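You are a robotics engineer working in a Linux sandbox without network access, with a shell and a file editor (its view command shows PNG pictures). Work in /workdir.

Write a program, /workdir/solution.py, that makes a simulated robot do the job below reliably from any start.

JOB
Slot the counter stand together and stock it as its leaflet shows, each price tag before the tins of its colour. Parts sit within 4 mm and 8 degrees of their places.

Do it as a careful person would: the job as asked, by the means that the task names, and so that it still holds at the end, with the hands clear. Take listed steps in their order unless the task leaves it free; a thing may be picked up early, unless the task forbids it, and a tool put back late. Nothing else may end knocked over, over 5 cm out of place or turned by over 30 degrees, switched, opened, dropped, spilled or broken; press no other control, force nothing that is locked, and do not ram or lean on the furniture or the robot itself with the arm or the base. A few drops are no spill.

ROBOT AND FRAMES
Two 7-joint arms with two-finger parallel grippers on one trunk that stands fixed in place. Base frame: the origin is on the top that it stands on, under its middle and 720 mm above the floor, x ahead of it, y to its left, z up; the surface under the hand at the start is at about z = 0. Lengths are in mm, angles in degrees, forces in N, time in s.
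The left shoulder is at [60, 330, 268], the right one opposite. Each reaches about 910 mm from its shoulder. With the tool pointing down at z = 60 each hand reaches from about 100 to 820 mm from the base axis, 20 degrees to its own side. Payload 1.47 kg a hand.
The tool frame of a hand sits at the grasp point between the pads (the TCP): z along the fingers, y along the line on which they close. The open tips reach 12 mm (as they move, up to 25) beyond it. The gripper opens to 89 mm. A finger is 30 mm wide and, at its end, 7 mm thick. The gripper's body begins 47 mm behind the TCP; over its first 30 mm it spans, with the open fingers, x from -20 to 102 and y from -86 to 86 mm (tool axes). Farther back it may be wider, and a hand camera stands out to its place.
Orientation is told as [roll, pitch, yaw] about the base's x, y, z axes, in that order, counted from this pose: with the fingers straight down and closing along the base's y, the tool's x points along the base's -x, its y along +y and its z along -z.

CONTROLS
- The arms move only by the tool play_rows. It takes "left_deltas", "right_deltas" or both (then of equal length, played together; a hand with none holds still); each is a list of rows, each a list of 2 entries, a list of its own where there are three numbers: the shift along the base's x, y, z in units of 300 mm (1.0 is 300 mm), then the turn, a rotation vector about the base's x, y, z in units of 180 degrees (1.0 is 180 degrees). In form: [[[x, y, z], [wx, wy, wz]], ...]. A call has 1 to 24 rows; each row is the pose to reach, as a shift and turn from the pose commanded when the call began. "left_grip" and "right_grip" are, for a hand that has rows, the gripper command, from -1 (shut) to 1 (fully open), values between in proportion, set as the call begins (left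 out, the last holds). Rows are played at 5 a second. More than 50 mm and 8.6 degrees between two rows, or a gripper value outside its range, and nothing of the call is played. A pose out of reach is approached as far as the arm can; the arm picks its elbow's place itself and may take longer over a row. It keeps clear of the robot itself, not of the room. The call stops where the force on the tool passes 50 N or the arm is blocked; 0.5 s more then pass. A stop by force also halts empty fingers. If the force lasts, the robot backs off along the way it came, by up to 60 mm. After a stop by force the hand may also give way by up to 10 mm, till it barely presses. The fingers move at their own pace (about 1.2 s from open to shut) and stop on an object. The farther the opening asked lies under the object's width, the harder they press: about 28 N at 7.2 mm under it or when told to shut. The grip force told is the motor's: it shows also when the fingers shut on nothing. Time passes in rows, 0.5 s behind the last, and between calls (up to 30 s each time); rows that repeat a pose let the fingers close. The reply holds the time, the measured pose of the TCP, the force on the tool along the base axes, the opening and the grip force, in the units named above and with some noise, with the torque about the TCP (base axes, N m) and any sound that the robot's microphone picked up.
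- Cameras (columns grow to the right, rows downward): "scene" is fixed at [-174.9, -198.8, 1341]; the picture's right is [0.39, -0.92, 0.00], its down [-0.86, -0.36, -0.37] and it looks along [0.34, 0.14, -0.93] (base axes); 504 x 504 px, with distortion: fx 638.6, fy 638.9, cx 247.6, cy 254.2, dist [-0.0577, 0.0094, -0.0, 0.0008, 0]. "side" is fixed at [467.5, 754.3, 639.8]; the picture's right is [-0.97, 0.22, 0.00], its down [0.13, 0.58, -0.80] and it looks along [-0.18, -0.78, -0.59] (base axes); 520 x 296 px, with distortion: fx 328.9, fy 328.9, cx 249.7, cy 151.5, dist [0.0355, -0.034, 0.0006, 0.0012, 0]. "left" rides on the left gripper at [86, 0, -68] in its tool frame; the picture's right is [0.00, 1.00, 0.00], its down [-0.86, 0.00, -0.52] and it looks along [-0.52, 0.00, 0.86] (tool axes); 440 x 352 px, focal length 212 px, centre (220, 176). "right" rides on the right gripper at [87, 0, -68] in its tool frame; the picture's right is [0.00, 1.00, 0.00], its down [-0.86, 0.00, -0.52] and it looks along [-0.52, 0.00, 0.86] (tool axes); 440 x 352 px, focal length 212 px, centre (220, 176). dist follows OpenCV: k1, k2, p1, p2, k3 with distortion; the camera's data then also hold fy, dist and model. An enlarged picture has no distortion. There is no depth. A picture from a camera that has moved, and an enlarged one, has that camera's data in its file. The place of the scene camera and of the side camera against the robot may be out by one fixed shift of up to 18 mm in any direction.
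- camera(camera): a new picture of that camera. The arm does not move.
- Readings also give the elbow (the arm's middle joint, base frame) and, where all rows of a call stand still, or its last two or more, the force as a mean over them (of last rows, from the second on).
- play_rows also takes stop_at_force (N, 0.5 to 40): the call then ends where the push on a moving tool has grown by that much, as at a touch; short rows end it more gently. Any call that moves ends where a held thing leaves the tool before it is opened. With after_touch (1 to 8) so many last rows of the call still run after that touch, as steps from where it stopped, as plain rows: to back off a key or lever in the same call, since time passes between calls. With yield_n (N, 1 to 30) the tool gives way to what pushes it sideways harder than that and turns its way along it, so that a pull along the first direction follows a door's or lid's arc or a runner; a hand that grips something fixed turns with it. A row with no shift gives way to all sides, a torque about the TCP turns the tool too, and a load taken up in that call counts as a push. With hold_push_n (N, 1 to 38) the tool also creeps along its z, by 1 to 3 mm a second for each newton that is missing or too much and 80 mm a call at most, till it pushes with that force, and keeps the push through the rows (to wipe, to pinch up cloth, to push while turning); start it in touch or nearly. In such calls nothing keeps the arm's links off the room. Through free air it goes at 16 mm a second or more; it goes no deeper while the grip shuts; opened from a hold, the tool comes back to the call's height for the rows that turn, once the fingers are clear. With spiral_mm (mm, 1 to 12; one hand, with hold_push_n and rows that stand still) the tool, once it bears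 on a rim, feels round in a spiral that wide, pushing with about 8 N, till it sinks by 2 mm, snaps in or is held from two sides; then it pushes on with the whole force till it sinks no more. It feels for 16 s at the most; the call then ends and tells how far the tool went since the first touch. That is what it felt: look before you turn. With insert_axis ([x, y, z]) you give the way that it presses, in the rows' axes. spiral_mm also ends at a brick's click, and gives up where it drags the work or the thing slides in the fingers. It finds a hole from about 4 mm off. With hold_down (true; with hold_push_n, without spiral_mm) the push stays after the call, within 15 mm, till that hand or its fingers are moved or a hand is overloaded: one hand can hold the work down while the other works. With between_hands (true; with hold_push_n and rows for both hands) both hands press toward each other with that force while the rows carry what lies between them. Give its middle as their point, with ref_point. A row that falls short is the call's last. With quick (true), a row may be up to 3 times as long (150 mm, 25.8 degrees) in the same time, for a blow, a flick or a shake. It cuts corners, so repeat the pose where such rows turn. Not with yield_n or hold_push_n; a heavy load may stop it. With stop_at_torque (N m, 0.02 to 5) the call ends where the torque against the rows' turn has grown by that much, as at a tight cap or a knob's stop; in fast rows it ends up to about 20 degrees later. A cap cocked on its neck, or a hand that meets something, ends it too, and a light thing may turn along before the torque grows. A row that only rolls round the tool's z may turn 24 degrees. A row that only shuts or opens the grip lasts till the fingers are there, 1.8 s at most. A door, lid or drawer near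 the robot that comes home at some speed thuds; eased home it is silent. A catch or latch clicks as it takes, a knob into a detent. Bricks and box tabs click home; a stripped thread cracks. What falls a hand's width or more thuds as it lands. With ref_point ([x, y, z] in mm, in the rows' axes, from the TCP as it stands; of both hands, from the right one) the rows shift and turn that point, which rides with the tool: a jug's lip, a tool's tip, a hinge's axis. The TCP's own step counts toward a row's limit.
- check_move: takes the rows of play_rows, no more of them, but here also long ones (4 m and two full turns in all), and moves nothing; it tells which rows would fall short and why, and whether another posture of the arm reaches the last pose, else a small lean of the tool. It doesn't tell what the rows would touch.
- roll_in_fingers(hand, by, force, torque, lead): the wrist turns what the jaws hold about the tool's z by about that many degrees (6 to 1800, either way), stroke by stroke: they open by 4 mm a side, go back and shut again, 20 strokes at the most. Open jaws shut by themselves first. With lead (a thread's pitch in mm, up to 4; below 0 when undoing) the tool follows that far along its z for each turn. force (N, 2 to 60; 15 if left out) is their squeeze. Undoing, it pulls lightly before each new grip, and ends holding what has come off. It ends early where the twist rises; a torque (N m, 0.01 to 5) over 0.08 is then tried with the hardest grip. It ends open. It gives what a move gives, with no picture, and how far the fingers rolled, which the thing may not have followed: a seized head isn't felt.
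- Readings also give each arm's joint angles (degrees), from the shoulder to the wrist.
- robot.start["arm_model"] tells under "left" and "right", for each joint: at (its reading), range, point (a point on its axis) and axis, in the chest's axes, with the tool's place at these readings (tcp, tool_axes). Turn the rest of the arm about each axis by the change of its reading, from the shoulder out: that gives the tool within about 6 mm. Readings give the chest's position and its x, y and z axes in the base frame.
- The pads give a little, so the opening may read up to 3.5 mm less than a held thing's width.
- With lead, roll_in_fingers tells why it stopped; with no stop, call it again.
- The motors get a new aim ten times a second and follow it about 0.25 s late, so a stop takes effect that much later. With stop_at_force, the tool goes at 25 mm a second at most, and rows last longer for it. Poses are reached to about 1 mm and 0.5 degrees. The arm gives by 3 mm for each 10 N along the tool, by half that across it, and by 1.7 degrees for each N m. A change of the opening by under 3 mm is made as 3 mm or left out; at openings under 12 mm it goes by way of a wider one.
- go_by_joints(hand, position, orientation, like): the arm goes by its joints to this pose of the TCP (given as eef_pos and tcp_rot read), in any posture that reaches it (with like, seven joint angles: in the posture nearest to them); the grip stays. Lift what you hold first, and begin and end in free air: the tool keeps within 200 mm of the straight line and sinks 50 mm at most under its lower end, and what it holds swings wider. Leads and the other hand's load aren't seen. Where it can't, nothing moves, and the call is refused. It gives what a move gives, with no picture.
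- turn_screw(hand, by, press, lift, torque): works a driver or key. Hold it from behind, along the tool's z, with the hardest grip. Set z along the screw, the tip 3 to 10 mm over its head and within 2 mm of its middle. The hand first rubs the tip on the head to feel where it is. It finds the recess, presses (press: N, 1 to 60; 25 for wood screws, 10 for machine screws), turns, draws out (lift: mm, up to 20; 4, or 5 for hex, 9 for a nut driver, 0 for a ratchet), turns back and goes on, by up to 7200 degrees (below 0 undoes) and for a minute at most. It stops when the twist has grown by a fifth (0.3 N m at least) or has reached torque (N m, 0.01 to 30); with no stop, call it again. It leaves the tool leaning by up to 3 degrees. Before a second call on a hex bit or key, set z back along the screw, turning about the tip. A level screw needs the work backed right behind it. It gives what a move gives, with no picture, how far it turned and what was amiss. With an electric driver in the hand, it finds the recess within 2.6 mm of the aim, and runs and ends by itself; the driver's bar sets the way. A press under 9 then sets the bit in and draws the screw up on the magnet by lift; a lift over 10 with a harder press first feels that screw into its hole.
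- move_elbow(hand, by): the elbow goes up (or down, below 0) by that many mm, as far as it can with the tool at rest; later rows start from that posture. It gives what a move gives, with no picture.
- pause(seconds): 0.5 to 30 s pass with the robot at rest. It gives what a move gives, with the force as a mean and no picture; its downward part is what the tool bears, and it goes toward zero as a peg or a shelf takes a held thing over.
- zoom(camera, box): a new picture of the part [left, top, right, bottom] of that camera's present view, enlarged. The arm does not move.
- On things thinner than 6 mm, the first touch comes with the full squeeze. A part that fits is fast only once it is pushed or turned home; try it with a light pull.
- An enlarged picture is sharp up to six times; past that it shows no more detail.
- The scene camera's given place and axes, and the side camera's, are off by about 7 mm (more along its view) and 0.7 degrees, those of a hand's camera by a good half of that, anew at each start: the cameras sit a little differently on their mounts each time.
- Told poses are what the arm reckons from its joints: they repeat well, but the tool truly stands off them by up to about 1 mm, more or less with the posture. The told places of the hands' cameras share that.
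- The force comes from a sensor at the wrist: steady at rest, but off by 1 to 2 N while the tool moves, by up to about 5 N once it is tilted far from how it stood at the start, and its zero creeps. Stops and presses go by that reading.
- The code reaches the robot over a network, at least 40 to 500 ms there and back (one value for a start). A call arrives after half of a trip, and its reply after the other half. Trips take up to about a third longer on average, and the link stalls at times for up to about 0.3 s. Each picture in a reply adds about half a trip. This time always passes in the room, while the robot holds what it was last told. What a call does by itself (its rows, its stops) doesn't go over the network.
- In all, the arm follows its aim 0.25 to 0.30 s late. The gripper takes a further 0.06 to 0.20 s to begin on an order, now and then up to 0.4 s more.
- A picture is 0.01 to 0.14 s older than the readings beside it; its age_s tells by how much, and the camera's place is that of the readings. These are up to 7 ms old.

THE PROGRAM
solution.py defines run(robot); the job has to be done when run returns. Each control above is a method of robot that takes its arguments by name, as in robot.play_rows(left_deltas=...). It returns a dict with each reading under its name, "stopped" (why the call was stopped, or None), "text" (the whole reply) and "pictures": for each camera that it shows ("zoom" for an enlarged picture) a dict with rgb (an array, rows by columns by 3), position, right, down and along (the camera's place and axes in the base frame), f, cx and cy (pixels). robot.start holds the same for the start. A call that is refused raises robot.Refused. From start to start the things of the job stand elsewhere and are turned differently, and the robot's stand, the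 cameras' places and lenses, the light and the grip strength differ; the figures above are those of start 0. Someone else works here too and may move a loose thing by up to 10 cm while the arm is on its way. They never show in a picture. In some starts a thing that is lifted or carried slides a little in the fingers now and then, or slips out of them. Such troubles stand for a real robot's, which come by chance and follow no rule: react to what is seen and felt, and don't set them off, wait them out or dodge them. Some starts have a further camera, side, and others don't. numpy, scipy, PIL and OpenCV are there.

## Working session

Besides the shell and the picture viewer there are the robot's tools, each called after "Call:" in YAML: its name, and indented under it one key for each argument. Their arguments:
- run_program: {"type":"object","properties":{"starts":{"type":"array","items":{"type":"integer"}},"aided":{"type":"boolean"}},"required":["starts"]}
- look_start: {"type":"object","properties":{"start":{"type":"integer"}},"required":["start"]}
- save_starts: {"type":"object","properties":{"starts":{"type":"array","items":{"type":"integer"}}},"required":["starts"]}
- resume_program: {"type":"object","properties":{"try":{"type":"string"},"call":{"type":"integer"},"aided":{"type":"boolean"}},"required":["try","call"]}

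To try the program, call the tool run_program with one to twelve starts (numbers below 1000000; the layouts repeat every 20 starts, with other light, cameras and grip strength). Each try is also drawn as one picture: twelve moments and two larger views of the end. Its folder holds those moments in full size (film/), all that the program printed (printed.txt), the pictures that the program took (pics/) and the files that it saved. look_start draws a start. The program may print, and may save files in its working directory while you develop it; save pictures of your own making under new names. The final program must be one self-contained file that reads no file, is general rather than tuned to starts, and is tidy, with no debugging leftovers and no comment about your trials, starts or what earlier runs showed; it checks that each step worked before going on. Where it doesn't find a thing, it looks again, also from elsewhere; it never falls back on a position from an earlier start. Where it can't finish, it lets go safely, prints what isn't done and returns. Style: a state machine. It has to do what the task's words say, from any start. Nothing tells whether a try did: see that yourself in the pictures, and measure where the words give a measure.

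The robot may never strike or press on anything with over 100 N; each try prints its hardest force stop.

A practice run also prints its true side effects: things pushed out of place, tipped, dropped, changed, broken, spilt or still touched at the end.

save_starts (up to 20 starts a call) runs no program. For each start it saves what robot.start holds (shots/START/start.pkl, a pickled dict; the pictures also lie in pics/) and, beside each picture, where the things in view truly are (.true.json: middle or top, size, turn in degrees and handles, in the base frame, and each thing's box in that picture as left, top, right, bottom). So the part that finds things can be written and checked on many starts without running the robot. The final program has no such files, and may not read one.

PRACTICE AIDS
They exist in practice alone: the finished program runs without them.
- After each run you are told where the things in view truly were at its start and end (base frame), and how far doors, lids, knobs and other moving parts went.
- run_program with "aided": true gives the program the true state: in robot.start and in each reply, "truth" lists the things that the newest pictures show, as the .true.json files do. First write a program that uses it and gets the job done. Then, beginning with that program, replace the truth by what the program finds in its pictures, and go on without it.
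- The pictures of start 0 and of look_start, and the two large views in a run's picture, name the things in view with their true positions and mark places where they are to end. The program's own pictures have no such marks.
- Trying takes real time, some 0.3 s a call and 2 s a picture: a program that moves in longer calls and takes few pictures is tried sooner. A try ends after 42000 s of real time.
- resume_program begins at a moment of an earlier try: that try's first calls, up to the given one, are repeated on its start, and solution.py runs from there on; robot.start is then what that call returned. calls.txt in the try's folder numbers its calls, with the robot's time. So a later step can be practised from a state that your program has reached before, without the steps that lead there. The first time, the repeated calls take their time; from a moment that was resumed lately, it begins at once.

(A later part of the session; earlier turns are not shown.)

```bash
cd /workdir && ls -la . src dev runs && wc -l src/* && cat src/10_geometry.py
```

```text
.:
total 112
drwxr-xr-x  9 agent agent  4096 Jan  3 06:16 .
drwxr-xr-x 22 root  root   4096 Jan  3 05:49 ..
drwxr-xr-x  2 agent agent  4096 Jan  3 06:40 dev
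drwxr-xr-x  2 agent agent  4096 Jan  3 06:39 my
drwxr-xr-x  2 agent agent  4096 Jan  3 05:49 pics
drwxr-xr-x 13 agent agent  4096 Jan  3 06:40 runs
drwxr-xr-x 22 agent agent  4096 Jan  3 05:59 shots
-rw-r--r--  1 agent agent 74346 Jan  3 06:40 solution.py
drwxr-xr-x  2 agent agent  4096 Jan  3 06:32 src
drwxr-xr-x  3 agent agent  4096 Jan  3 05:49 start0

dev:
total 84
drwxr-xr-x 2 agent agent 4096 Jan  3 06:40 .
drwxr-xr-x 9 agent agent 4096 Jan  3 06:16 ..
-rwxr-xr-x 1 agent agent  139 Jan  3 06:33 build.sh
-rw-r--r-- 1 agent agent 5038 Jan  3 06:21 collect.py
-rw-r--r-- 1 agent agent 2653 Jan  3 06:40 hook.py
-rwxr-xr-x 1 agent agent  154 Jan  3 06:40 lg.sh
-rw-r--r-- 1 agent agent 1361 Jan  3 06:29 lib.py
-rw-r--r-- 1 agent agent  577 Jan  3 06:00 mont.py
-rw-r--r-- 1 agent agent 2428 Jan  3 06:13 rect.py
-rw-r--r-- 1 agent agent 1785 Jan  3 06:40 replay.py
-rw-r--r-- 1 agent agent  502 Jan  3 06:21 showdata.py
-rw-r--r-- 1 agent agent  497 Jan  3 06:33 survey.py
-rw-r--r-- 1 agent agent 1397 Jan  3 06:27 t1.py
-rw-r--r-- 1 agent agent 3229 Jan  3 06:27 t2.py
-rw-r--r-- 1 agent agent  592 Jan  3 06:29 t3.py
-rw-r--r-- 1 agent agent  600 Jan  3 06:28 t4.py
-rw-r--r-- 1 agent agent  732 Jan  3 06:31 t5.py
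-rw-r--r-- 1 agent agent 1605 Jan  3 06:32 t6.py
-rw-r--r-- 1 agent agent  631 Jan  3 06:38 t7.py
-rw-r--r-- 1 agent agent 2180 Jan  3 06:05 xbase.py

runs:
total 52
drwxr-xr-x 13 agent agent 4096 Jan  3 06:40 .
drwxr-xr-x  9 agent agent 4096 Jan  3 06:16 ..
drwxr-xr-x  4 agent agent 4096 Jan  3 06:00 002_start0
drwxr-xr-x  4 agent agent 4096 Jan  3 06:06 003_start0
drwxr-xr-x  4 agent agent 4096 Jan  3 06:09 004_start0
drwxr-xr-x  4 agent agent 4096 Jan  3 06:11 005_start0
drwxr-xr-x  4 agent agent 4096 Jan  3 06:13 006_start0
drwxr-xr-x  4 agent agent 4096 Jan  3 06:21 007_start8
drwxr-xr-x  4 agent agent 4096 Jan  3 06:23 008_start11
drwxr-xr-x  4 agent agent 4096 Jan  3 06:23 008_start28
drwxr-xr-x  4 agent agent 4096 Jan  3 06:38 009_start31
drwxr-xr-x  4 agent agent 4096 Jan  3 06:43 010_start31
drwxr-xr-x  4 agent agent 4096 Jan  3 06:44 010_start34

src:
total 88
drwxr-xr-x 2 agent agent  4096 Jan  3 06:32 .
drwxr-xr-x 9 agent agent  4096 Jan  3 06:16 ..
-rw-r--r-- 1 agent agent  7900 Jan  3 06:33 10_geometry.py
-rw-r--r-- 1 agent agent  8167 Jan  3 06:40 20_models.py
-rw-r--r-- 1 agent agent  5846 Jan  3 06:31 30_kinematics.py
-rw-r--r-- 1 agent agent 15984 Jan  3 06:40 40_vision.py
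-rw-r--r-- 1 agent agent 11732 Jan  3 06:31 50_arm.py
-rw-r--r-- 1 agent agent  5717 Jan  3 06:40 60_cell.py
-rw-r--r-- 1 agent agent  5527 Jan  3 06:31 70_grips.py
-rw-r--r-- 1 agent agent 10323 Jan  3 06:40 80_layout.py
  217 src/10_geometry.py
  180 src/20_models.py
  123 src/30_kinematics.py
  305 src/40_vision.py
  244 src/50_arm.py
  105 src/60_cell.py
  110 src/70_grips.py
  195 src/80_layout.py
 1479 total
"""Slot the counter stand together and stock it as its leaflet shows.

The program keeps a 3-D model of the table top, which it fits to the edges and
colours in its pictures, and plans every grip and arm move against that model.
A state machine (class Job, at the end) takes the parts in the leaflet's order.
Lengths are in mm, angles in degrees, forces in N; poses are 4 x 4 matrices.
"""
import itertools
from dataclasses import dataclass
from functools import cached_property, lru_cache

import cv2
import numpy as np
from scipy.optimize import least_squares
from scipy.spatial import ConvexHull
from scipy.spatial.transform import Rotation

# ---------------------------------------------------------------- geometry

X, Y, Z = np.eye(3)


def pose_of(shift=(0, 0, 0), turn=(0, 0, 0)):
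    """Pose(s) from shift(s) and rotation vector(s)."""
    shift, turn = np.broadcast_arrays(np.asarray(shift, float), np.asarray(turn, float))
    pose = np.zeros(shift.shape[:-1] + (4, 4))
    axes = Rotation.from_rotvec(turn.reshape(-1, 3).copy(), degrees=True).as_matrix()
    pose[..., :3, :3] = axes.reshape(shift.shape[:-1] + (3, 3))
    pose[..., :3, 3] = shift
    pose[..., 3, 3] = 1
    return pose


def frame(origin, y_axis, z_axis):
    """Pose with the given z axis, and its y axis as near as can be to the given one."""
    z_axis = unit(z_axis)
    x_axis = unit(np.cross(y_axis, z_axis))
    pose = np.eye(4)
    pose[:3] = np.column_stack([x_axis, np.cross(z_axis, x_axis), z_axis, origin])
    return pose


def turn_of(pose):
    return Rotation.from_matrix(pose[..., :3, :3]).as_rotvec(degrees=True)


def heading(pose):
    return np.degrees(np.arctan2(pose[1, 0], pose[0, 0]))


def moved(pose, shift):
    """The pose shifted along the base's axes."""
    return pose_of(shift) @ pose


def apart(first, second):
    """Distance and angle between two poses."""
    step = inv(first) @ second
    return norm(step[..., :3, 3]), norm(turn_of(step))


def apply(pose, points):
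    """Points carried by one pose, or by each of many."""
    return np.asarray(points) @ np.swapaxes(pose[..., :3, :3], -1, -2) + (
        pose[:3, 3] if pose.ndim == 2 else pose[..., None, :3, 3])


def inv(pose):
    return np.linalg.inv(pose)


def norm(vectors):
    return np.linalg.norm(vectors, axis=-1)


def unit(vectors):
    return np.asarray(vectors) / np.maximum(norm(vectors), 1e-9)[..., None]


def angle(first, second):
    return np.degrees(np.arccos(np.clip(np.sum(unit(first) * unit(second), -1), -1, 1)))


def grid(*values):
    """All combinations of the values, one to a row."""
    return np.stack(np.meshgrid(*values, indexing="ij"), -1).reshape(-1, len(values)).astype(float)


def span(reach, step):
    """Values from -reach to reach, with 0 among them."""
    count = int(np.ceil(reach / step))
    return np.linspace(-reach, reach, 2 * count + 1)


class Solid:
    """A convex piece of a shape, given by its corners."""

    def __init__(self, corners):
        self.corners = np.asarray(corners, float)
        self.planes = np.unique(ConvexHull(self.corners).equations.round(5) + 0.0, axis=0)

    def heights(self, points):
        return points @ self.planes[:, :3].T + self.planes[:, 3]

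    def distance(self, points):
        over = self.heights(points)
        return norm(np.maximum(over, 0)) + np.minimum(over.max(-1), 0)

    def lines(self):
        on = np.abs(self.heights(self.corners)) < 0.02
        return [self.corners[[i, j]] for i, j in itertools.combinations(range(len(on)), 2)
                if (on[i] & on[j]).sum() >= 2]

    def hides(self, eye, points, grown):
        """Whether the solid, grown by so much, lies between the eye and each point."""
        start, end = self.heights(eye) - grown, self.heights(points) - grown
        with np.errstate(divide="ignore", invalid="ignore"):
            crossing = start / (start - end)
        enter = np.where(start > 0, crossing, 0).max(-1)
        leave = np.where(end > 0, crossing, 1).min(-1)
        return (enter < leave) & ~((start > 0) & (end > 0)).any(-1)

    def skin(self, step):
        """Points spread over the faces."""
        points = []
        for plane, height in zip(self.planes, self.heights(self.corners).T):
            ring = self.corners[np.abs(height) < 0.02]
            side = ring[1:][np.argmin(norm(ring[1:] - ring[0]))] - ring[0]
            face = frame(ring[0], side, plane[:3])
            flat = apply(inv(face), ring)
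            low, size = flat.min(0), np.ptp(flat, axis=0)
            counts = np.maximum(np.round(size / step), 1)
            spots = apply(face, low + size * (grid(*map(np.arange, counts)) + 0.5) / counts)
            points.append(spots[self.heights(spots).max(-1) < 0.05])
        return np.vstack(points)


class Drum(Solid):
    """An upright cylinder."""

    def __init__(self, radius, low, high, x=0, y=0):
        super().__init__(np.vstack([circle(x, y, z, radius, 20)[:-1] for z in (low, high)]))
        self.middle, self.half = np.array([x, y, (low + high) / 2]), [radius, (high - low) / 2]

    def distance(self, points):
        points = points - self.middle
        over = np.stack([norm(points[..., :2]), np.abs(points[..., 2])], -1) - self.half
        return norm(np.maximum(over, 0)) + np.minimum(over.max(-1), 0)


def box(xs, ys, zs):
    return Solid(grid(xs, ys, zs))


def slab(outline, ys):
    """A convex outline in x and z, drawn out along y."""
    return Solid([(x, y, z) for x, z in outline for y in ys])


def circle(x, y, z, radius, count=36):
    turns = np.linspace(0, 2 * np.pi, count + 1)
    return np.column_stack([x + radius * np.cos(turns), y + radius * np.sin(turns), turns * 0 + z])


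def dotted(lines, step):
    """Points along polylines, and the lines' directions there."""
    points, ways = [np.zeros((0, 3))], [np.zeros((0, 3))]
    for line in lines:
        line = np.asarray(line, float)
        for start, end in zip(line[:-1], line[1:]):
            count = int(norm(end - start) / step + 0.6)
            points.append(start + np.outer((np.arange(count) + 0.5) / max(count, 1), end - start))
            ways.append(np.tile(unit(end - start), (count, 1)))
    return np.vstack(points), np.vstack(ways)


class Shape:
    """Solids (for sight lines and clearance) and the edges that show in a picture."""

    def __init__(self, solids, lines=(), step=4.0):
        self.solids, self.step = solids, step
        self.dots, self.ways = dotted(lines, step)
        self.corners = np.vstack([solid.corners for solid in solids])
        self.low, self.high = self.corners.min(0), self.corners.max(0)

    def edges(self, eye):
        return self.dots, self.ways

    @cached_property
    def skin(self):
        return np.vstack([solid.skin(2.5 * self.step) for solid in self.solids])

    @cached_property
    def feelers(self):
        """Points that stand for the shape when its clearance is reckoned."""
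        lines = [line for solid in self.solids for line in solid.lines()]
        return np.vstack([self.corners, dotted(lines, 2 * self.step)[0], self.skin])

    def distance(self, points, within):
        """Distance of each point from the shape; only a lower bound beyond `within`."""
        distance = np.maximum(self.low - points, points - self.high).max(-1)
        near = distance < within
        if near.any():
            distance[near] = np.min([solid.distance(points[near]) for solid in self.solids], 0)
        return distance

    def hides(self, eye, points, grown):
        hidden = np.zeros(len(points), bool)
        rays = unit(points - eye)
        miss = norm(np.cross((self.low + self.high) / 2 - eye, rays))
        near = miss < norm(self.high - self.low) / 2 + grown + 1
        if near.any():
            hidden[near] = np.any([solid.hides(eye, points[near], grown)
                                   for solid in self.solids], 0)
        return hidden
```

```bash
cd /workdir && cat src/20_models.py src/30_kinematics.py
```

```text
# --------------------------------------------------------- shapes of things
# Loose parts have their origin in their middle, the other things under it.
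# x runs along a thing, y from its front to its back, z upward.

FLAVOURS = ("strawberry", "pandan", "vanilla")
PLATE_TOP, STEP_TOP, GROOVE_TOP, RING_HEIGHT = 10.0, 45.0, 24.0, 8.0
GROOVE_X, RING_X, RING_Y = 105.0, 62.0, 33.0
TIN_RADIUS, TIN_HEIGHT = 22.5, 95.0
TAG_HALF, TAG_BRIDGE = np.array([22.0, 5.0, 13.5]), 5.0
RACK_TOP, RACK_PITCH, TRAY_TOP, RAIL_Y, RAIL_TOP = 8.0, 44.0, 4.0, -75.0, 34.0
SLOT_HALF, MOUTH_HALF, MOUTH_DEPTH = 2.9, 4.9, 3.5
SIDE_SLOTS = {"front": (-66, -23.5), "middle": (0, 1), "header": (66, 29)}  # x, z of the floor
SHEET = pose_of(2 * Z, 60 * X)
PLAN_VIEW, PLAN_SCALE = SHEET @ pose_of((100, 47, 0)), 0.392  # the leaflet's picture "from above"
CROSS_BOARDS = {"front": (40, 18), "middle": (47, 22), "header": (155, 38)}  # height, slot depth


def drawn_out(outline, half):
    """The edges of an outline in x and z that is drawn out along y."""
    closed = outline + outline[:1]
    return ([[(x, y, z) for x, z in closed] for y in (-half, half)]
            + [[(x, -half, z), (x, half, z)] for x, z in outline])


def slot(x, floor, rim):
    """The outline of a slot with a chamfered mouth; rim(x) is the board's edge."""
    inward = MOUTH_DEPTH * np.sign(floor - rim(x))
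    left, right = ([(x + side * MOUTH_HALF, rim(x + side * MOUTH_HALF)),
                    (x + side * SLOT_HALF, rim(x + side * SLOT_HALF) + inward),
                    (x + side * SLOT_HALF, floor)] for side in (-1, 1))
    return left + right[::-1]


def side_rim(x):
    return 23 + 0.425 * x


def side_board():
    outline = [(80, side_rim(80)), (80, -57), (-80, -57), (-80, side_rim(-80))]
    slots = [point for x, floor in SIDE_SLOTS.values() for point in slot(x, floor, side_rim)]
    return Shape([slab(outline, (-2.5, 2.5))], drawn_out(outline + slots, 2.5), step=3)


def cross_board(height, depth):
    half = height / 2
    outline = [(125, -half), (125, half), (-125, half), (-125, -half)]
    slots = [point for x in (-GROOVE_X, GROOVE_X) for point in slot(x, depth - half, lambda _: -half)]
    return Shape([slab(outline, (-2.5, 2.5))], drawn_out(outline + slots, 2.5), step=3)


def tag_shape():
    length, width, height = TAG_HALF
    outline = [(width, height), (-width, height)] + slot(0, height - TAG_BRIDGE, lambda _: -height)
    lines = [np.array(line)[:, [1, 0, 2]] for line in drawn_out(outline, length)]
    solids = [box((-length, length), (-width, width), (height - TAG_BRIDGE, height))]
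    solids += [box((-length, length), (side * SLOT_HALF, side * width), (-height, height))
               for side in (-1, 1)]
    return Shape(solids, lines, step=1.6)


class TinShape(Shape):
    def __init__(self):
        half = TIN_HEIGHT / 2
        super().__init__([Drum(TIN_RADIUS, -half, half)],
                         [circle(0, 0, z, TIN_RADIUS, 48) for z in (-half, half)], step=3)

    def edges(self, eye):
        """Its rims, and the two lines where its wall turns away from the eye."""
        spread = np.arccos(min(TIN_RADIUS / max(norm(eye[:2]), 1e-6), 1))
        turns = np.arctan2(eye[1], eye[0]) + np.array([-spread, spread] if spread > 0.3 else [])
        dots, ways = dotted([[(TIN_RADIUS * np.cos(turn), TIN_RADIUS * np.sin(turn), z)
                              for z in (self.low[2], self.high[2])] for turn in turns], 4)
        return np.vstack([self.dots, dots]), np.vstack([self.ways, ways])


def foot_shape():
    blocks = [box((-124.6, 124.6), (-87.6, 87.6), (0.4, PLATE_TOP - 0.4)),
              box((-91, 91), (7, 60), (PLATE_TOP, STEP_TOP))]
    for x in (-GROOVE_X, GROOVE_X):
        for side in (-1, 1):
            blocks += [box((x + side * 4.9, x + side * 6.9), (-80.8, 80.8), (PLATE_TOP, GROOVE_TOP)),
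                       box((x - 6.9, x + 6.9), (side * 82.8, side * 85.8), (PLATE_TOP, GROOVE_TOP))]
    lines = [line for block in blocks for line in block.lines()]
    rings = []
    for x in (-RING_X, 0, RING_X):
        for y, floor in ((-RING_Y, PLATE_TOP), (RING_Y, STEP_TOP)):
            rings.append(Drum(26.7, floor, floor + RING_HEIGHT, x, y))
            lines += [circle(x, y, floor + RING_HEIGHT, 26.7), circle(x, y, floor + RING_HEIGHT, 25.3),
                      circle(x, y, floor, 26.7)]
    return Shape(blocks + rings, lines)


def rack_shape():
    plate = box((-130, 130), (-105, 105), (0, RACK_TOP))
    holders = [box((-60, 60), (row * RACK_PITCH - 7, row * RACK_PITCH + 7), (RACK_TOP, 22))
               for row in range(-2, 3)]
    return Shape([plate] + holders, plate.lines(), step=5)


def tray_shape():
    rail = box((-114, 114), (RAIL_Y - 2.5, RAIL_Y + 2.5), (TRAY_TOP, RAIL_TOP))
    solids, lines = [box((-119, 119), (-99, 99), (0, TRAY_TOP)), rail], rail.lines()
    for side in (-1, 1):
        solids += [box((side * 115, side * 120), (-100, 100), (2, 10)),
                   box((-120, 120), (side * 95, side * 100), (2, 10))]
        for z in (2, 9):
            lines += [[(side * 120, -85, z), (side * 120, 85, z)],
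                      [(-105, side * 100, z), (105, side * 100, z)]]
    return Shape(solids, lines, step=5)


def leaflet_shape():
    """A sloping sheet with ruled panels, from the middle of its lower edge."""
    lines = [apply(SHEET, [(-210, y, 0), (210, y, 0)]) for y in (94, 182, 270, 304)]
    lines += [apply(SHEET, [(x, 94, 0), (x, 270, 0)]) for x in (-200, -100, 0, 100, 200)]
    lines += [apply(PLAN_VIEW, PLAN_SCALE * grid((-125, 125), (-88, 88), [0])[[0, 1, 3, 2, 0]])]
    corners = np.vstack([apply(SHEET, grid((-210, 210), (0, 304), [0])), grid((-210, 210), [193], [0])])
    return Shape([Solid(corners)], lines, step=6)


def crates_shape():
    """Two stacked, tapered crates, from under the corner of their rims that is nearest to the stand."""
    solids = []
    for floor in (0, 240):
        solids += [Solid(np.vstack([grid((50, 550), (40, 360), [floor]), grid((22, 578), (20, 380), [floor + 225])])),
                   box((0, 600), (0, 400), (floor + 222, floor + 250))]
    lines = [[(80, 40, 0), (520, 40, 0)], [(50, 70, 0), (50, 330, 0)]]
    for z in (236, 476):
        lines += [[(30, 0, z), (570, 0, z)], [(0, 30, z), (0, 370, z)]]
    return Shape(solids, lines, step=12)


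FOOT, RACK, TRAY = foot_shape(), rack_shape(), tray_shape()
SIDE, TAG, TIN = side_board(), tag_shape(), TinShape()
CROSS = {name: cross_board(*size) for name, size in CROSS_BOARDS.items()}
LEAFLET, CRATES = leaflet_shape(), crates_shape()
CARTON = Shape([box((425, 800), (-380, 0), (0, 460))])  # it stands beside the crates, in their frame
POLE = Shape([box((-95, 72), (-26, 26), (0, 145)), Drum(48, 0, 60), box((-55, 5), (-22, 22), (145, 740))])
HEAD = Shape([box((-130, 90), (-90, 90), (740, 1000))])
# Where low things and tall things may stand, as long as they haven't been seen.
LOW_ZONE = Shape([box((90, 900), (-900, 900), (0, 170))])
TALL_ZONE = Shape([box((390, 900), (-900, 900), (0, 280)), box((380, 900), (-900, -120), (0, 490)),
                   box((40, 900), (-900, -600), (0, 450))])


class Body:
    """A thing in the model; once built into the stand, it goes with its `base`, the foot."""

    def __init__(self, name, shape, colour=None, pose=None):
        self.name, self.shape, self.colour = name, shape, colour
        self.base, self.own_pose = None, pose

    @property
    def pose(self):
        return self.own_pose if self.base is None else self.base.pose @ self.own_pose

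    @pose.setter
    def pose(self, pose):
        self.own_pose = pose if self.base is None else inv(self.base.pose) @ pose

    def rest_on(self, base):
        pose, self.base = self.pose, base
        self.pose = pose

    @property
    def place(self):
        return self.pose[:3, 3]

    @property
    def corners(self):
        return apply(self.pose, self.shape.corners)

    def distance(self, points, within=60):
        return self.shape.distance(apply(inv(self.pose), points), within)

    def hides(self, eye, points, grown):
        back = inv(self.pose)
        return self.shape.hides(apply(back, eye), apply(back, points), grown)


# -------------------------------------------------------------- kinematics

HANDS = ("left", "right")
SENSE = {"left": -1, "right": 1}
DOWN = np.diag([-1.0, 1, -1, 1])
UPPER_ARM, FOREARM, WRIST = (52.5, 0, 293), (-77.5, 0, 342.5), (-76, 0, 247)
JOINTS_LOW = np.array([-150, -100, -1, 35, -110, 18, -160])
JOINTS_HIGH = np.array([150, 100, 1, 174, 110, 150, 160])
FULL_GAP, SELF_MARGIN = 89.0, 10.0
CAMERA_MOUNT = frame((86, 0, -68), (-0.856, 0, -0.517), (-0.517, 0, 0.856))

# Balls (x, y, z, radius) that enclose the left arm's links; the right arm is its mirror image.
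LINK_BALLS = {
    0: [(0, 0, -262, 66), (0, 0, -205, 52), (0, 0, -155, 52), (0, 0, -105, 58), (0, -45, -65, 58),
        (0, 0, 0, 60)],
    1: [(0, -72, 0, 62), (0, -68, 60, 52), (0, -55, 110, 54), (0, 0, 115, 58), (0, 0, 165, 54)],
    2: [(0, 0, 210, 54), (25, 0, 250, 56), (52, 0, 293, 58)],
    3: [(0, 65, 0, 56), (-35, 65, 35, 54), (-70, 50, 70, 52), (-77, 0, 75, 54), (-77, 0, 120, 48),
        (-77, 0, 165, 48)],
    4: [(0, 0, -135, 48), (0, 0, -105, 48), (0, 55, -75, 36), (0, 70, -40, 38), (0, 58, 0, 46)],
    5: [(0, 10, 0, 46), (0, -20, 0, 46), (-40, 0, -10, 50), (-76, 0, -35, 48), (-76, 0, 5, 46),
        (-76, 0, 42, 46), (-76, 0, 82, 52)],
}


def shoulder(hand):
    return np.array([60, -330 * SENSE[hand], 268.0])


def link_poses(hand, joints):
    """Poses of the seven links for joint angles (..., 7); the last is the tool's."""
    joints = np.asarray(joints, float)
    origins = {0: shoulder(hand), 3: UPPER_ARM, 4: FOREARM, 6: WRIST}
    pose, poses = np.eye(4), []
    for index in range(7):
        axis = Y if index % 2 else SENSE[hand] * Z
        turn = joints[..., index, None] + (180 if index == 6 else 0)
        pose = pose @ pose_of(origins.get(index, (0, 0, 0)), turn * axis)
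        poses.append(pose)
    return poses


def arm_balls(hand, joints):
    poses = link_poses(hand, joints)
    middles = [apply(poses[link], np.array(balls)[:, :3] * [1, -SENSE[hand], 1])
               for link, balls in LINK_BALLS.items()]
    return np.concatenate(middles, -2), np.vstack(list(LINK_BALLS.values()))[:, 3]


def posture(hand, tools):
    """Joint angles, with the elbow on top, for tool poses (n, 4, 4); NaN if out of range."""
    along = tools[:, :3, 2]
    hub = tools[:, :3, 3] - WRIST[2] * along - shoulder(hand)
    upper, fore = norm(UPPER_ARM), norm(FOREARM)
    upper_crook, fore_crook = (np.arctan2(link[0], link[2]) for link in (UPPER_ARM, FOREARM))
    forward = unit(hub * [1, 1, 0])
    out = np.zeros_like(hub)
    for _ in range(25):
        out = unit(out + unit(forward - along * np.sum(forward * along, -1, keepdims=True)))
        wrist = hub + WRIST[0] * out
        reach = norm(wrist)
        swing = np.arctan2(wrist[:, 1], wrist[:, 0])
        rise = np.arccos(np.clip((upper**2 + reach**2 - fore**2) / (2 * upper * reach), -1, 1))
        fold = np.arccos(np.clip((reach**2 - upper**2 - fore**2) / (2 * upper * fore), -1, 1))
        lean = np.arccos(wrist[:, 2] / reach) - rise - upper_crook
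        bend = fold + upper_crook - fore_crook
        axes = Rotation.from_euler("ZY", np.column_stack([swing, lean + bend])).as_matrix()
        forward = axes[:, :, 2]
    hand_axes = np.swapaxes(axes, 1, 2) @ tools[:, :3, :3]
    twist = np.arctan2(hand_axes[:, 1, 2], hand_axes[:, 0, 2])
    nod = np.arccos(np.clip(hand_axes[:, 2, 2], -1, 1))
    roll = np.arctan2(-hand_axes[:, 2, 1], hand_axes[:, 2, 0])
    sense = SENSE[hand]
    joints = np.degrees(np.column_stack(
        [sense * swing, lean, 0 * lean, bend, sense * twist, nod, sense * roll]))
    good = ((joints >= JOINTS_LOW) & (joints <= JOINTS_HIGH)).all(-1)
    good &= norm(link_poses(hand, joints)[-1][:, :3, 3] - tools[:, :3, 3]) < 1
    joints[~good] = np.nan
    return joints


def tip_reach(gap):
    """How far the finger tips stand beyond the TCP at this opening."""
    return np.sqrt(54.7**2 - (gap / 2 - 9.5) ** 2) - 29.7


HOUSING = Shape([Solid(np.vstack([grid((-20, 31), (-46, 46), [-44]), grid((-23, 34), (-52, 52), [-58]),
                                  grid((-38, 38), (-46, 46), [-150])])),
                 box((-55, -28), (-18, 18), (-118, -78))], step=6)
CAMERA_CASE = Shape([slab([(72, -78), (95, -64), (108, -84), (85, -97)], (-15, 15)),
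                     slab([(34, -112), (34, -124), (84, -92), (79, -82)], (-6, 6))], step=6)


@lru_cache(maxsize=None)
def fingers(gap):
    tip, inner = tip_reach(gap), gap / 2
    knuckle_y = np.interp(gap, (0, 45, 89), (51, 70, 85))
    knuckle_z = np.interp(gap, (0, 22, 67, 89), (-33, -37, -53, -63))
    plate = [(-16, tip - 39), (-16, tip - 3), (-13, tip), (13, tip), (16, tip - 3), (16, tip - 39)]
    joint = [(inner + 2, tip - 39), (inner + 15, tip - 40), (inner + 16, tip - 50),
             (inner / 2 + 22, -48), (inner / 2 + 8, -48)]
    knuckle = [(inner + 14, tip - 42), (knuckle_y, knuckle_z), (knuckle_y, knuckle_z - 6),
               (48, knuckle_z - 26), (inner + 14, -48)]
    solids = []
    for side in (-1, 1):
        solids += [slab(plate, (side * inner, side * (inner + 6))),
                   box((-8.3, 8.3), (side * (inner + 6), side * (inner + 12.5)), (tip - 40, tip - 7.5)),
                   Solid([(x, side * y, z) for y, z in joint for x in (-16, 16)]),
                   Solid([(x, side * y, z) for y, z in knuckle for x in (-8, 8)])]
    return Shape(solids, step=2.5)


@lru_cache(maxsize=None)
def gripper_balls(gap):
    """Small balls that cover the gripper's surface."""
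    middles, radii = [], []
    for shape, cell, radius in ((fingers(gap), 4, 0.5), (HOUSING, 9, 3), (CAMERA_CASE, 9, 4)):
        _, kept = np.unique(np.floor(shape.feelers / cell), axis=0, return_index=True)
        middles.append(shape.feelers[kept])
        radii.append(np.full(len(kept), radius))
    return np.vstack(middles), np.concatenate(radii)
```

```bash
cd /workdir && cat src/40_vision.py
```

```text
# ------------------------------------------------------------------ vision

# Under white light: log(red / green), log(blue / green), and the greatest brightness against the table's.
COLOURS = {"strawberry": (0.95, -0.17, 2), "pandan": (-1.2, -0.03, 2), "vanilla": (0.12, -0.38, 2),
           "red": (1.4, -0.2, 1), "brown": (0.65, -0.55, 0.6), "orange": (0.62, -1.0, 2),
           "cream": (0.12, -0.34, 2), "wood": (0.27, -0.6, 1.2), "grey": (0, 0, 0.55), "blue": (-0.2, 1.1, 1),
           "paper": (0.02, -0.1, 2)}
ANY_WAY = np.ones(6)
FLAT_WAY = np.array([1, 1, 0, 0, 0, 1])


def told_pose(picture):
    return frame(picture["position"], picture["down"], picture["along"])


class Camera:
    """A camera; `pose` is how it truly sits against its told place."""

    def __init__(self, name, picture):
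        self.name, self.pose, self.cast = name, np.eye(4), np.zeros(2)
        self.whole = View(Station(self, told_pose(picture)), picture)
        self.balance(self.whole)

    def balance(self, view):
        """Learn the colour cast from the bright, pale parts of a wide view."""
        pale = (view.brightness > 0.6) & (norm(view.chroma) < 0.4)
        if pale.any():
            self.cast = np.median(view.chroma[pale], axis=0)


class Station:
    """Where a camera stood for one or more views, and what parts of the robot were in the way."""

    def __init__(self, camera, pose, screens=()):
        self.camera, self.pose, self.screens = camera, pose, list(screens)


class View:
    """A picture, and how things in the model show in it."""

    def __init__(self, station, picture):
        self.station, self.camera = station, station.camera
        self.focal, self.centre = picture["f"], np.array([picture["cx"], picture["cy"]]) - 0.5
        self.rgb = cv2.GaussianBlur(np.asarray(picture["rgb"], np.float32), (0, 0), 0.7)
        self.size = np.array(self.rgb.shape[1::-1])
        self.maps = {}

    @property
    def eye(self):
        return self.station.pose @ self.camera.pose

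    def pixels(self, points):
        local = apply(inv(self.eye), points.reshape(-1, 3)).reshape(points.shape)
        return self.centre + local[..., :2] * (self.focal / np.maximum(local[..., 2:], 1))

    def rays(self, pixels):
        """Directions through the pixels, in the camera's axes."""
        return np.column_stack([(pixels - self.centre) / self.focal, np.ones(len(pixels))])

    def pixel_size(self, points):
        return np.maximum(apply(inv(self.eye), points)[..., 2], 20) / self.focal

    def read(self, image, points):
        """The image's values where the points show; zero outside it."""
        back = inv(self.eye)
        across, down, depth = back[:3, :3] @ points.reshape(-1, 3).T + back[:3, 3:]
        scale = self.focal / np.maximum(depth, 1)
        column, row = across * scale + self.centre[0] + 0.5, down * scale + self.centre[1] + 0.5
        inside = np.flatnonzero((column > 0) & (column < self.size[0]) & (row > 0) & (row < self.size[1]))
        values = np.zeros(depth.shape + image.shape[2:], np.float32)
        values[inside] = image[row[inside].astype(int), column[inside].astype(int)]
        return values.reshape(points.shape[:-1] + image.shape[2:])

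    def sees(self, points, bodies, own=None):
        pixels = self.pixels(points)
        seen = ((pixels > 3) & (pixels < self.size - 4)).all(-1)
        for body in [*bodies, *self.station.screens]:
            if seen.any():
                seen[seen] = ~body.hides(self.eye[:3, 3], points[seen], -0.3 if body is own else 1.2)
        return seen

    # colours

    @cached_property
    def chroma(self):
        logs = np.log(self.rgb + 6)
        return logs[..., ::2] - logs[..., 1:2]

    @cached_property
    def brightness(self):
        return self.rgb.max(-1) / max(np.percentile(self.rgb[::4, ::4].max(-1), 90), 1)

    def likeness(self, colour):
        """For each pixel, from 0 to 1, how well it has that colour, in light or in shade."""
        if colour not in self.maps:
            *tint, brightest = COLOURS[colour]
            chroma = self.chroma - self.camera.cast
            depth = np.clip(chroma @ tint / max(np.dot(tint, tint), 1e-6), 0.65, 2.2)
            off = norm(chroma - depth[..., None] * tint) / (0.07 + 0.17 * depth * max(norm(tint), 0.3))
            self.maps[colour] = np.float32((self.brightness < brightest) / (1 + off**4))
        return self.maps[colour]

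    # edges

    @cached_property
    def slopes(self):
        """The squared colour gradient, with its direction as a doubled angle, against the grain."""
        across, down = cv2.Sobel(self.rgb, -1, 1, 0) / 8, cv2.Sobel(self.rgb, -1, 0, 1) / 8
        slopes = np.dstack([(across**2 - down**2).sum(-1), 2 * (across * down).sum(-1)])
        return slopes / np.float32(np.clip(8 * np.percentile(norm(slopes[::3, ::3]), 35), 0.8, 12))

    def edge_map(self, blur):
        """Thin edges with their directions, spread over about `blur` pixels."""
        if "thin" not in self.maps:
            power = norm(self.slopes)
            crest = (power / (cv2.dilate(power, np.ones((3, 3))) + 1e-6)) ** 3
            self.maps["thin"] = self.slopes * (crest / (power + 2))[..., None]
        blur = 1.5 ** max(round(np.log(blur) / np.log(1.5)), 0)
        if blur not in self.maps:
            spread = cv2.GaussianBlur(self.maps["thin"], (0, 0), blur) * np.float32(1.8 * blur)
            self.maps[blur] = spread / np.maximum(norm(spread), 1)[..., None]
        return self.maps[blur]

    def outline(self, body, bodies):
        """The body's edge points in sight, their directions (camera axes) and normals in the picture."""
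        into_view = inv(self.eye) @ body.pose
        dots, ways = body.shape.edges(inv(into_view)[:3, 3])
        ways = ways @ into_view[:3, :3].T
        planes = np.cross(unit(apply(into_view, dots)), ways)
        kept = (norm(planes) > 0.2) & self.sees(apply(body.pose, dots), bodies, body)
        return dots[kept], ways[kept], unit(planes[kept, :2])

    def match(self, body, bodies, reach):
        """Edge points of the body, the sight plane of the picture's edge by each, and where there is one."""
        dots, ways, normals = self.outline(body, bodies)
        if not len(dots):
            return dots, ways, np.zeros(0, bool)
        points = apply(body.pose, dots)
        pixels, reach = self.pixels(points), np.clip(reach / self.pixel_size(points), 1.5, 40)[:, None]
        steps = span(np.ceil(reach.max()) + 1, 1)
        spots = np.float32(pixels[:, None] + steps[:, None] * normals[:, None])
        slopes = cv2.remap(self.slopes, spots, None, cv2.INTER_CUBIC)
        strength = np.sqrt(np.maximum(2 * (slopes * doubled(normals)[:, None]).sum(-1) - norm(slopes), 0))
        before, at, after = strength[:, :-2], strength[:, 1:-1], strength[:, 2:]
        offsets = steps[1:-1] + 0.5 * (after - before) / np.maximum(2 * at - before - after, 1e-6)
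        merit = ((at >= before) & (at > after) & (at > 1) & (np.abs(offsets) < reach)) * at / (at + 2)
        merit = merit / (1 + 2 * (offsets / reach) ** 2)
        offset = np.take_along_axis(offsets, merit.argmax(-1)[:, None], -1)
        return dots, unit(np.cross(self.rays(pixels + offset * normals), ways)), merit.max(-1) > 0


def doubled(normals):
    return np.stack([normals[..., 0] ** 2 - normals[..., 1] ** 2, 2 * normals[..., 0] * normals[..., 1]], -1)


def thinned(count, most):
    """Indices of at most so many of `count` items, evenly spread."""
    return np.linspace(0, count - 1, min(count, most)).astype(int)


def leverage(pose, points, normals):
    """How far a shift or turn of the pose, in its own axes, moves the points along the normals."""
    moments = np.radians(np.cross(points - pose[:3, 3], normals))
    return np.hstack([normals @ pose[:3, :3], moments @ pose[:3, :3]])


def fit(views, shown, bodies, play, reaches=(2.5, 1.5, 1, 0.7)):
    """Move things until the edges of the `shown` bodies lie on those in the views.

    `play` gives, for each body, view or camera that may move, how far it may well
    be off in each of its own six directions. Returns the same for what doubt is left.
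    """
    things = list(play)
    starts, scale = [thing.pose for thing in things], np.concatenate([play[thing] for thing in things])
    state = np.zeros(len(scale))
    for reach in reaches:
        matches = [(view, body, *view.match(body, bodies, reach)) for view in views for body in shown]
        for _ in range(4):
            stiffness, pull = np.eye(len(state)), -state
            for view, body, dots, planes, found in matches:
                points, normals = apply(body.pose, dots[found]), planes[found] @ view.eye[:3, :3].T
                misses, grain = ((points - view.eye[:3, 3]) * normals).sum(-1), view.pixel_size(points)
                rows = np.zeros((len(points), len(things), 6))
                for index, thing in enumerate(things):
                    if thing in (body, body.base):
                        rows[:, index] = leverage(thing.pose, points, normals)
                    elif thing in (view.station, view.camera):
                        rows[:, index] = -leverage(view.eye, points, normals)
                rows = rows.reshape(len(points), len(state)) * scale
                weights = (1 + (misses / np.maximum(0.6 * reach, grain)) ** 2) ** -2 / (0.5 + 2 * grain**2)
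                stiffness, pull = stiffness + rows.T * weights @ rows, pull - rows.T @ (weights * misses)
            state = state + np.linalg.solve(stiffness, pull)
            for thing, start, step in zip(things, starts, (state * scale).reshape(-1, 6)):
                thing.pose = start @ pose_of(step[:3], step[3:])
    return dict(zip(things, (np.sqrt(np.diag(inv(stiffness))) * scale).reshape(-1, 6)))


def merits(views, body, bodies, poses, blur):
    """How well edges and colour bear out each of the poses, which lie near the body's own."""
    total, weight = np.zeros(len(poses)), 0.2
    for view in views:
        dots, _, normals = view.outline(body, bodies)
        skin = body.shape.skin[view.sees(apply(body.pose, body.shape.skin), bodies, body)]
        if len(dots) and len(skin):
            some, share = thinned(len(dots), 200), min(4 * len(dots) / len(body.shape.dots), 1)
            edges = view.read(view.edge_map(blur / view.pixel_size(body.place)), apply(poses, dots[some]))
            colour = view.read(view.likeness(body.colour), apply(poses, skin[thinned(len(skin), 80)]))
            total += share * ((edges * doubled(normals[some])).sum(-1).mean(-1) + colour.mean(-1)) / 2
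            weight += share
    return total / weight


def climb(views, body, bodies, play, rounds=6):
    """Move the body, within about its play, to where it best suits the views; returns its merit there."""
    chance, size = np.random.default_rng(0), norm(body.shape.high - body.shape.low) / 2
    for turn in range(rounds):
        steps = chance.normal(size=(300, 6)) * chance.uniform(0.2, 1, (300, 1)) * play * 0.62**turn
        steps[0] = 0
        poses = body.pose @ pose_of(steps[:, :3], steps[:, 3:])
        blur = max(0.3 * 0.62**turn * max(*play[:3], size * np.radians(max(play[3:]))), 0.5)
        body.pose = poses[merits(views, body, bodies, poses, blur).argmax()]
    fit(views, [body], bodies, {body: play}, (2, 1))
    return merits(views, body, bodies, body.pose[None], 0.6)[0]


def support(views, body, bodies):
    """What shares of the body's edges and of its skin the views bear out, and what share they see."""
    edges = np.concatenate([view.match(body, bodies, 0.8)[2] for view in views])
    skin = apply(body.pose, body.shape.skin)
    colour = np.concatenate([view.read(view.likeness(body.colour), skin[view.sees(skin, bodies, body)])
                             for view in views])
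    return edges.sum() / max(len(edges), 1), colour.sum() / max(len(colour), 1), len(edges) / len(body.shape.dots)


def open_pixels(view, body, bodies, height):
    """1 for each pixel where the body could show at that height, and not be taken for a like one."""
    others = [other for other in bodies if other is not body]
    alike = [other for other in others if other.colour and body.colour
             and norm(np.subtract(COLOURS[other.colour], COLOURS[body.colour])[:2]) < 0.5
             and (other.colour == "grey") == (body.colour == "grey")]
    columns, rows = (np.arange(1.5, size, 4) for size in view.size)
    eye, rays = view.eye[:3, 3], view.rays(grid(rows, columns)[:, ::-1]) @ view.eye[:3, :3].T
    rays *= (height - eye[2]) / np.minimum(rays[:, 2:], -0.1)
    free = view.sees(eye + rays, others)
    for other in alike:
        free &= ~other.hides(eye, eye + 2 * rays, 2)
    return cv2.resize(np.float32(free).reshape(len(rows), -1), tuple(view.size), interpolation=cv2.INTER_NEAREST)


def search(views, body, bodies, places, turns, play, tries=4):
    """Put the body where it best suits the views, from among the places and turns; returns its merit."""
    shape = body.shape
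    marks, some = shape.skin[thinned(len(shape.skin), 40)], thinned(len(shape.dots), 90)
    masks = [open_pixels(view, body, bodies, places[:, 2].mean() + 2) for view in views]
    maps = [np.dstack([mask * view.likeness(body.colour), mask]) for view, mask in zip(views, masks)]

    def coloured(points):
        hits, counts = sum(view.read(image, points).mean(-2) for view, image in zip(views, maps)).T
        return hits / (counts + 0.5)

    def edged(poses):
        dots, ends = apply(poses, shape.dots[some]), apply(poses, shape.dots[some] + shape.ways[some])
        hits = counts = 0
        for view, mask in zip(views, masks):
            edges = view.edge_map(0.35 * max(play[:3]) / view.pixel_size(dots[0, 0])) * mask[..., None]
            hits -= (view.read(edges, dots) * doubled(unit(view.pixels(ends) - view.pixels(dots)))).sum(-1).mean(-1)
            counts += view.read(mask, dots).mean(-1)
        return hits / (counts + 0.5)

    cloud = np.random.default_rng(0).permutation(apply(turns, marks).reshape(-1, 3))[:32]
    places = places[np.argsort(-coloured(places[:, None] + 0.8 * cloud))[:16000 // len(turns)]]
    poses = (pose_of(places)[:, None] @ turns).reshape(-1, 4, 4)
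    poses = poses[np.argsort(-coloured(apply(poses, marks)))[:5000]]
    spots = apply(poses, marks)
    scores, results = coloured(spots) + 1.5 * edged(poses), []
    bodies = [other for other in bodies if other is not body] + [body]
    for _ in range(min(tries, len(poses))):
        body.pose = poses[scores.argmax()]
        scores[norm(spots - spots[scores.argmax()]).mean(-1) < 2 * max(play[:3])] = -1
        results.append((climb(views, body, bodies, play), body.pose))
    merit, body.pose = max(results, key=lambda result: result[0])
    return merit


def read_plan_view(views, leaflet, bodies, poses):
    """Put the leaflet where its picture from above shows best; returns the flavours' order and a score."""
    def spots(xs, ys):
        return apply(poses @ PLAN_VIEW, PLAN_SCALE * grid(xs, ys, [0]))

    discs, dark = spots((-RING_X, 0, RING_X), (-RING_Y, RING_Y)), spots((-93, -31, 31, 93), (-78, -48, 18, 48, 80))
    tints, darkness, weight = 0, 0, 0.3
    for view in views:
        seen = view.read(open_pixels(view, leaflet, bodies, 45), discs).min(-1)
        likeness = np.dstack([cv2.blur(view.likeness(flavour), (3, 3)) for flavour in FLAVOURS])
        tints = tints + seen[:, None, None] * view.read(likeness, discs)
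        darkness = darkness + seen * (view.read(view.brightness, dark) < 0.5).mean(-1)
        weight = weight + seen
    columns = (tints / weight[:, None, None]).reshape(-1, 3, 2, 3).min(2)
    orders = list(itertools.permutations(range(3)))
    scores = np.array([(columns[:, range(3), order].prod(-1) * darkness / weight) ** 0.25 for order in orders])
    order, best = np.unravel_index(scores.argmax(), scores.shape)
    leaflet.pose = poses[best]
    return [FLAVOURS[index] for index in orders[order]], scores.max()
```

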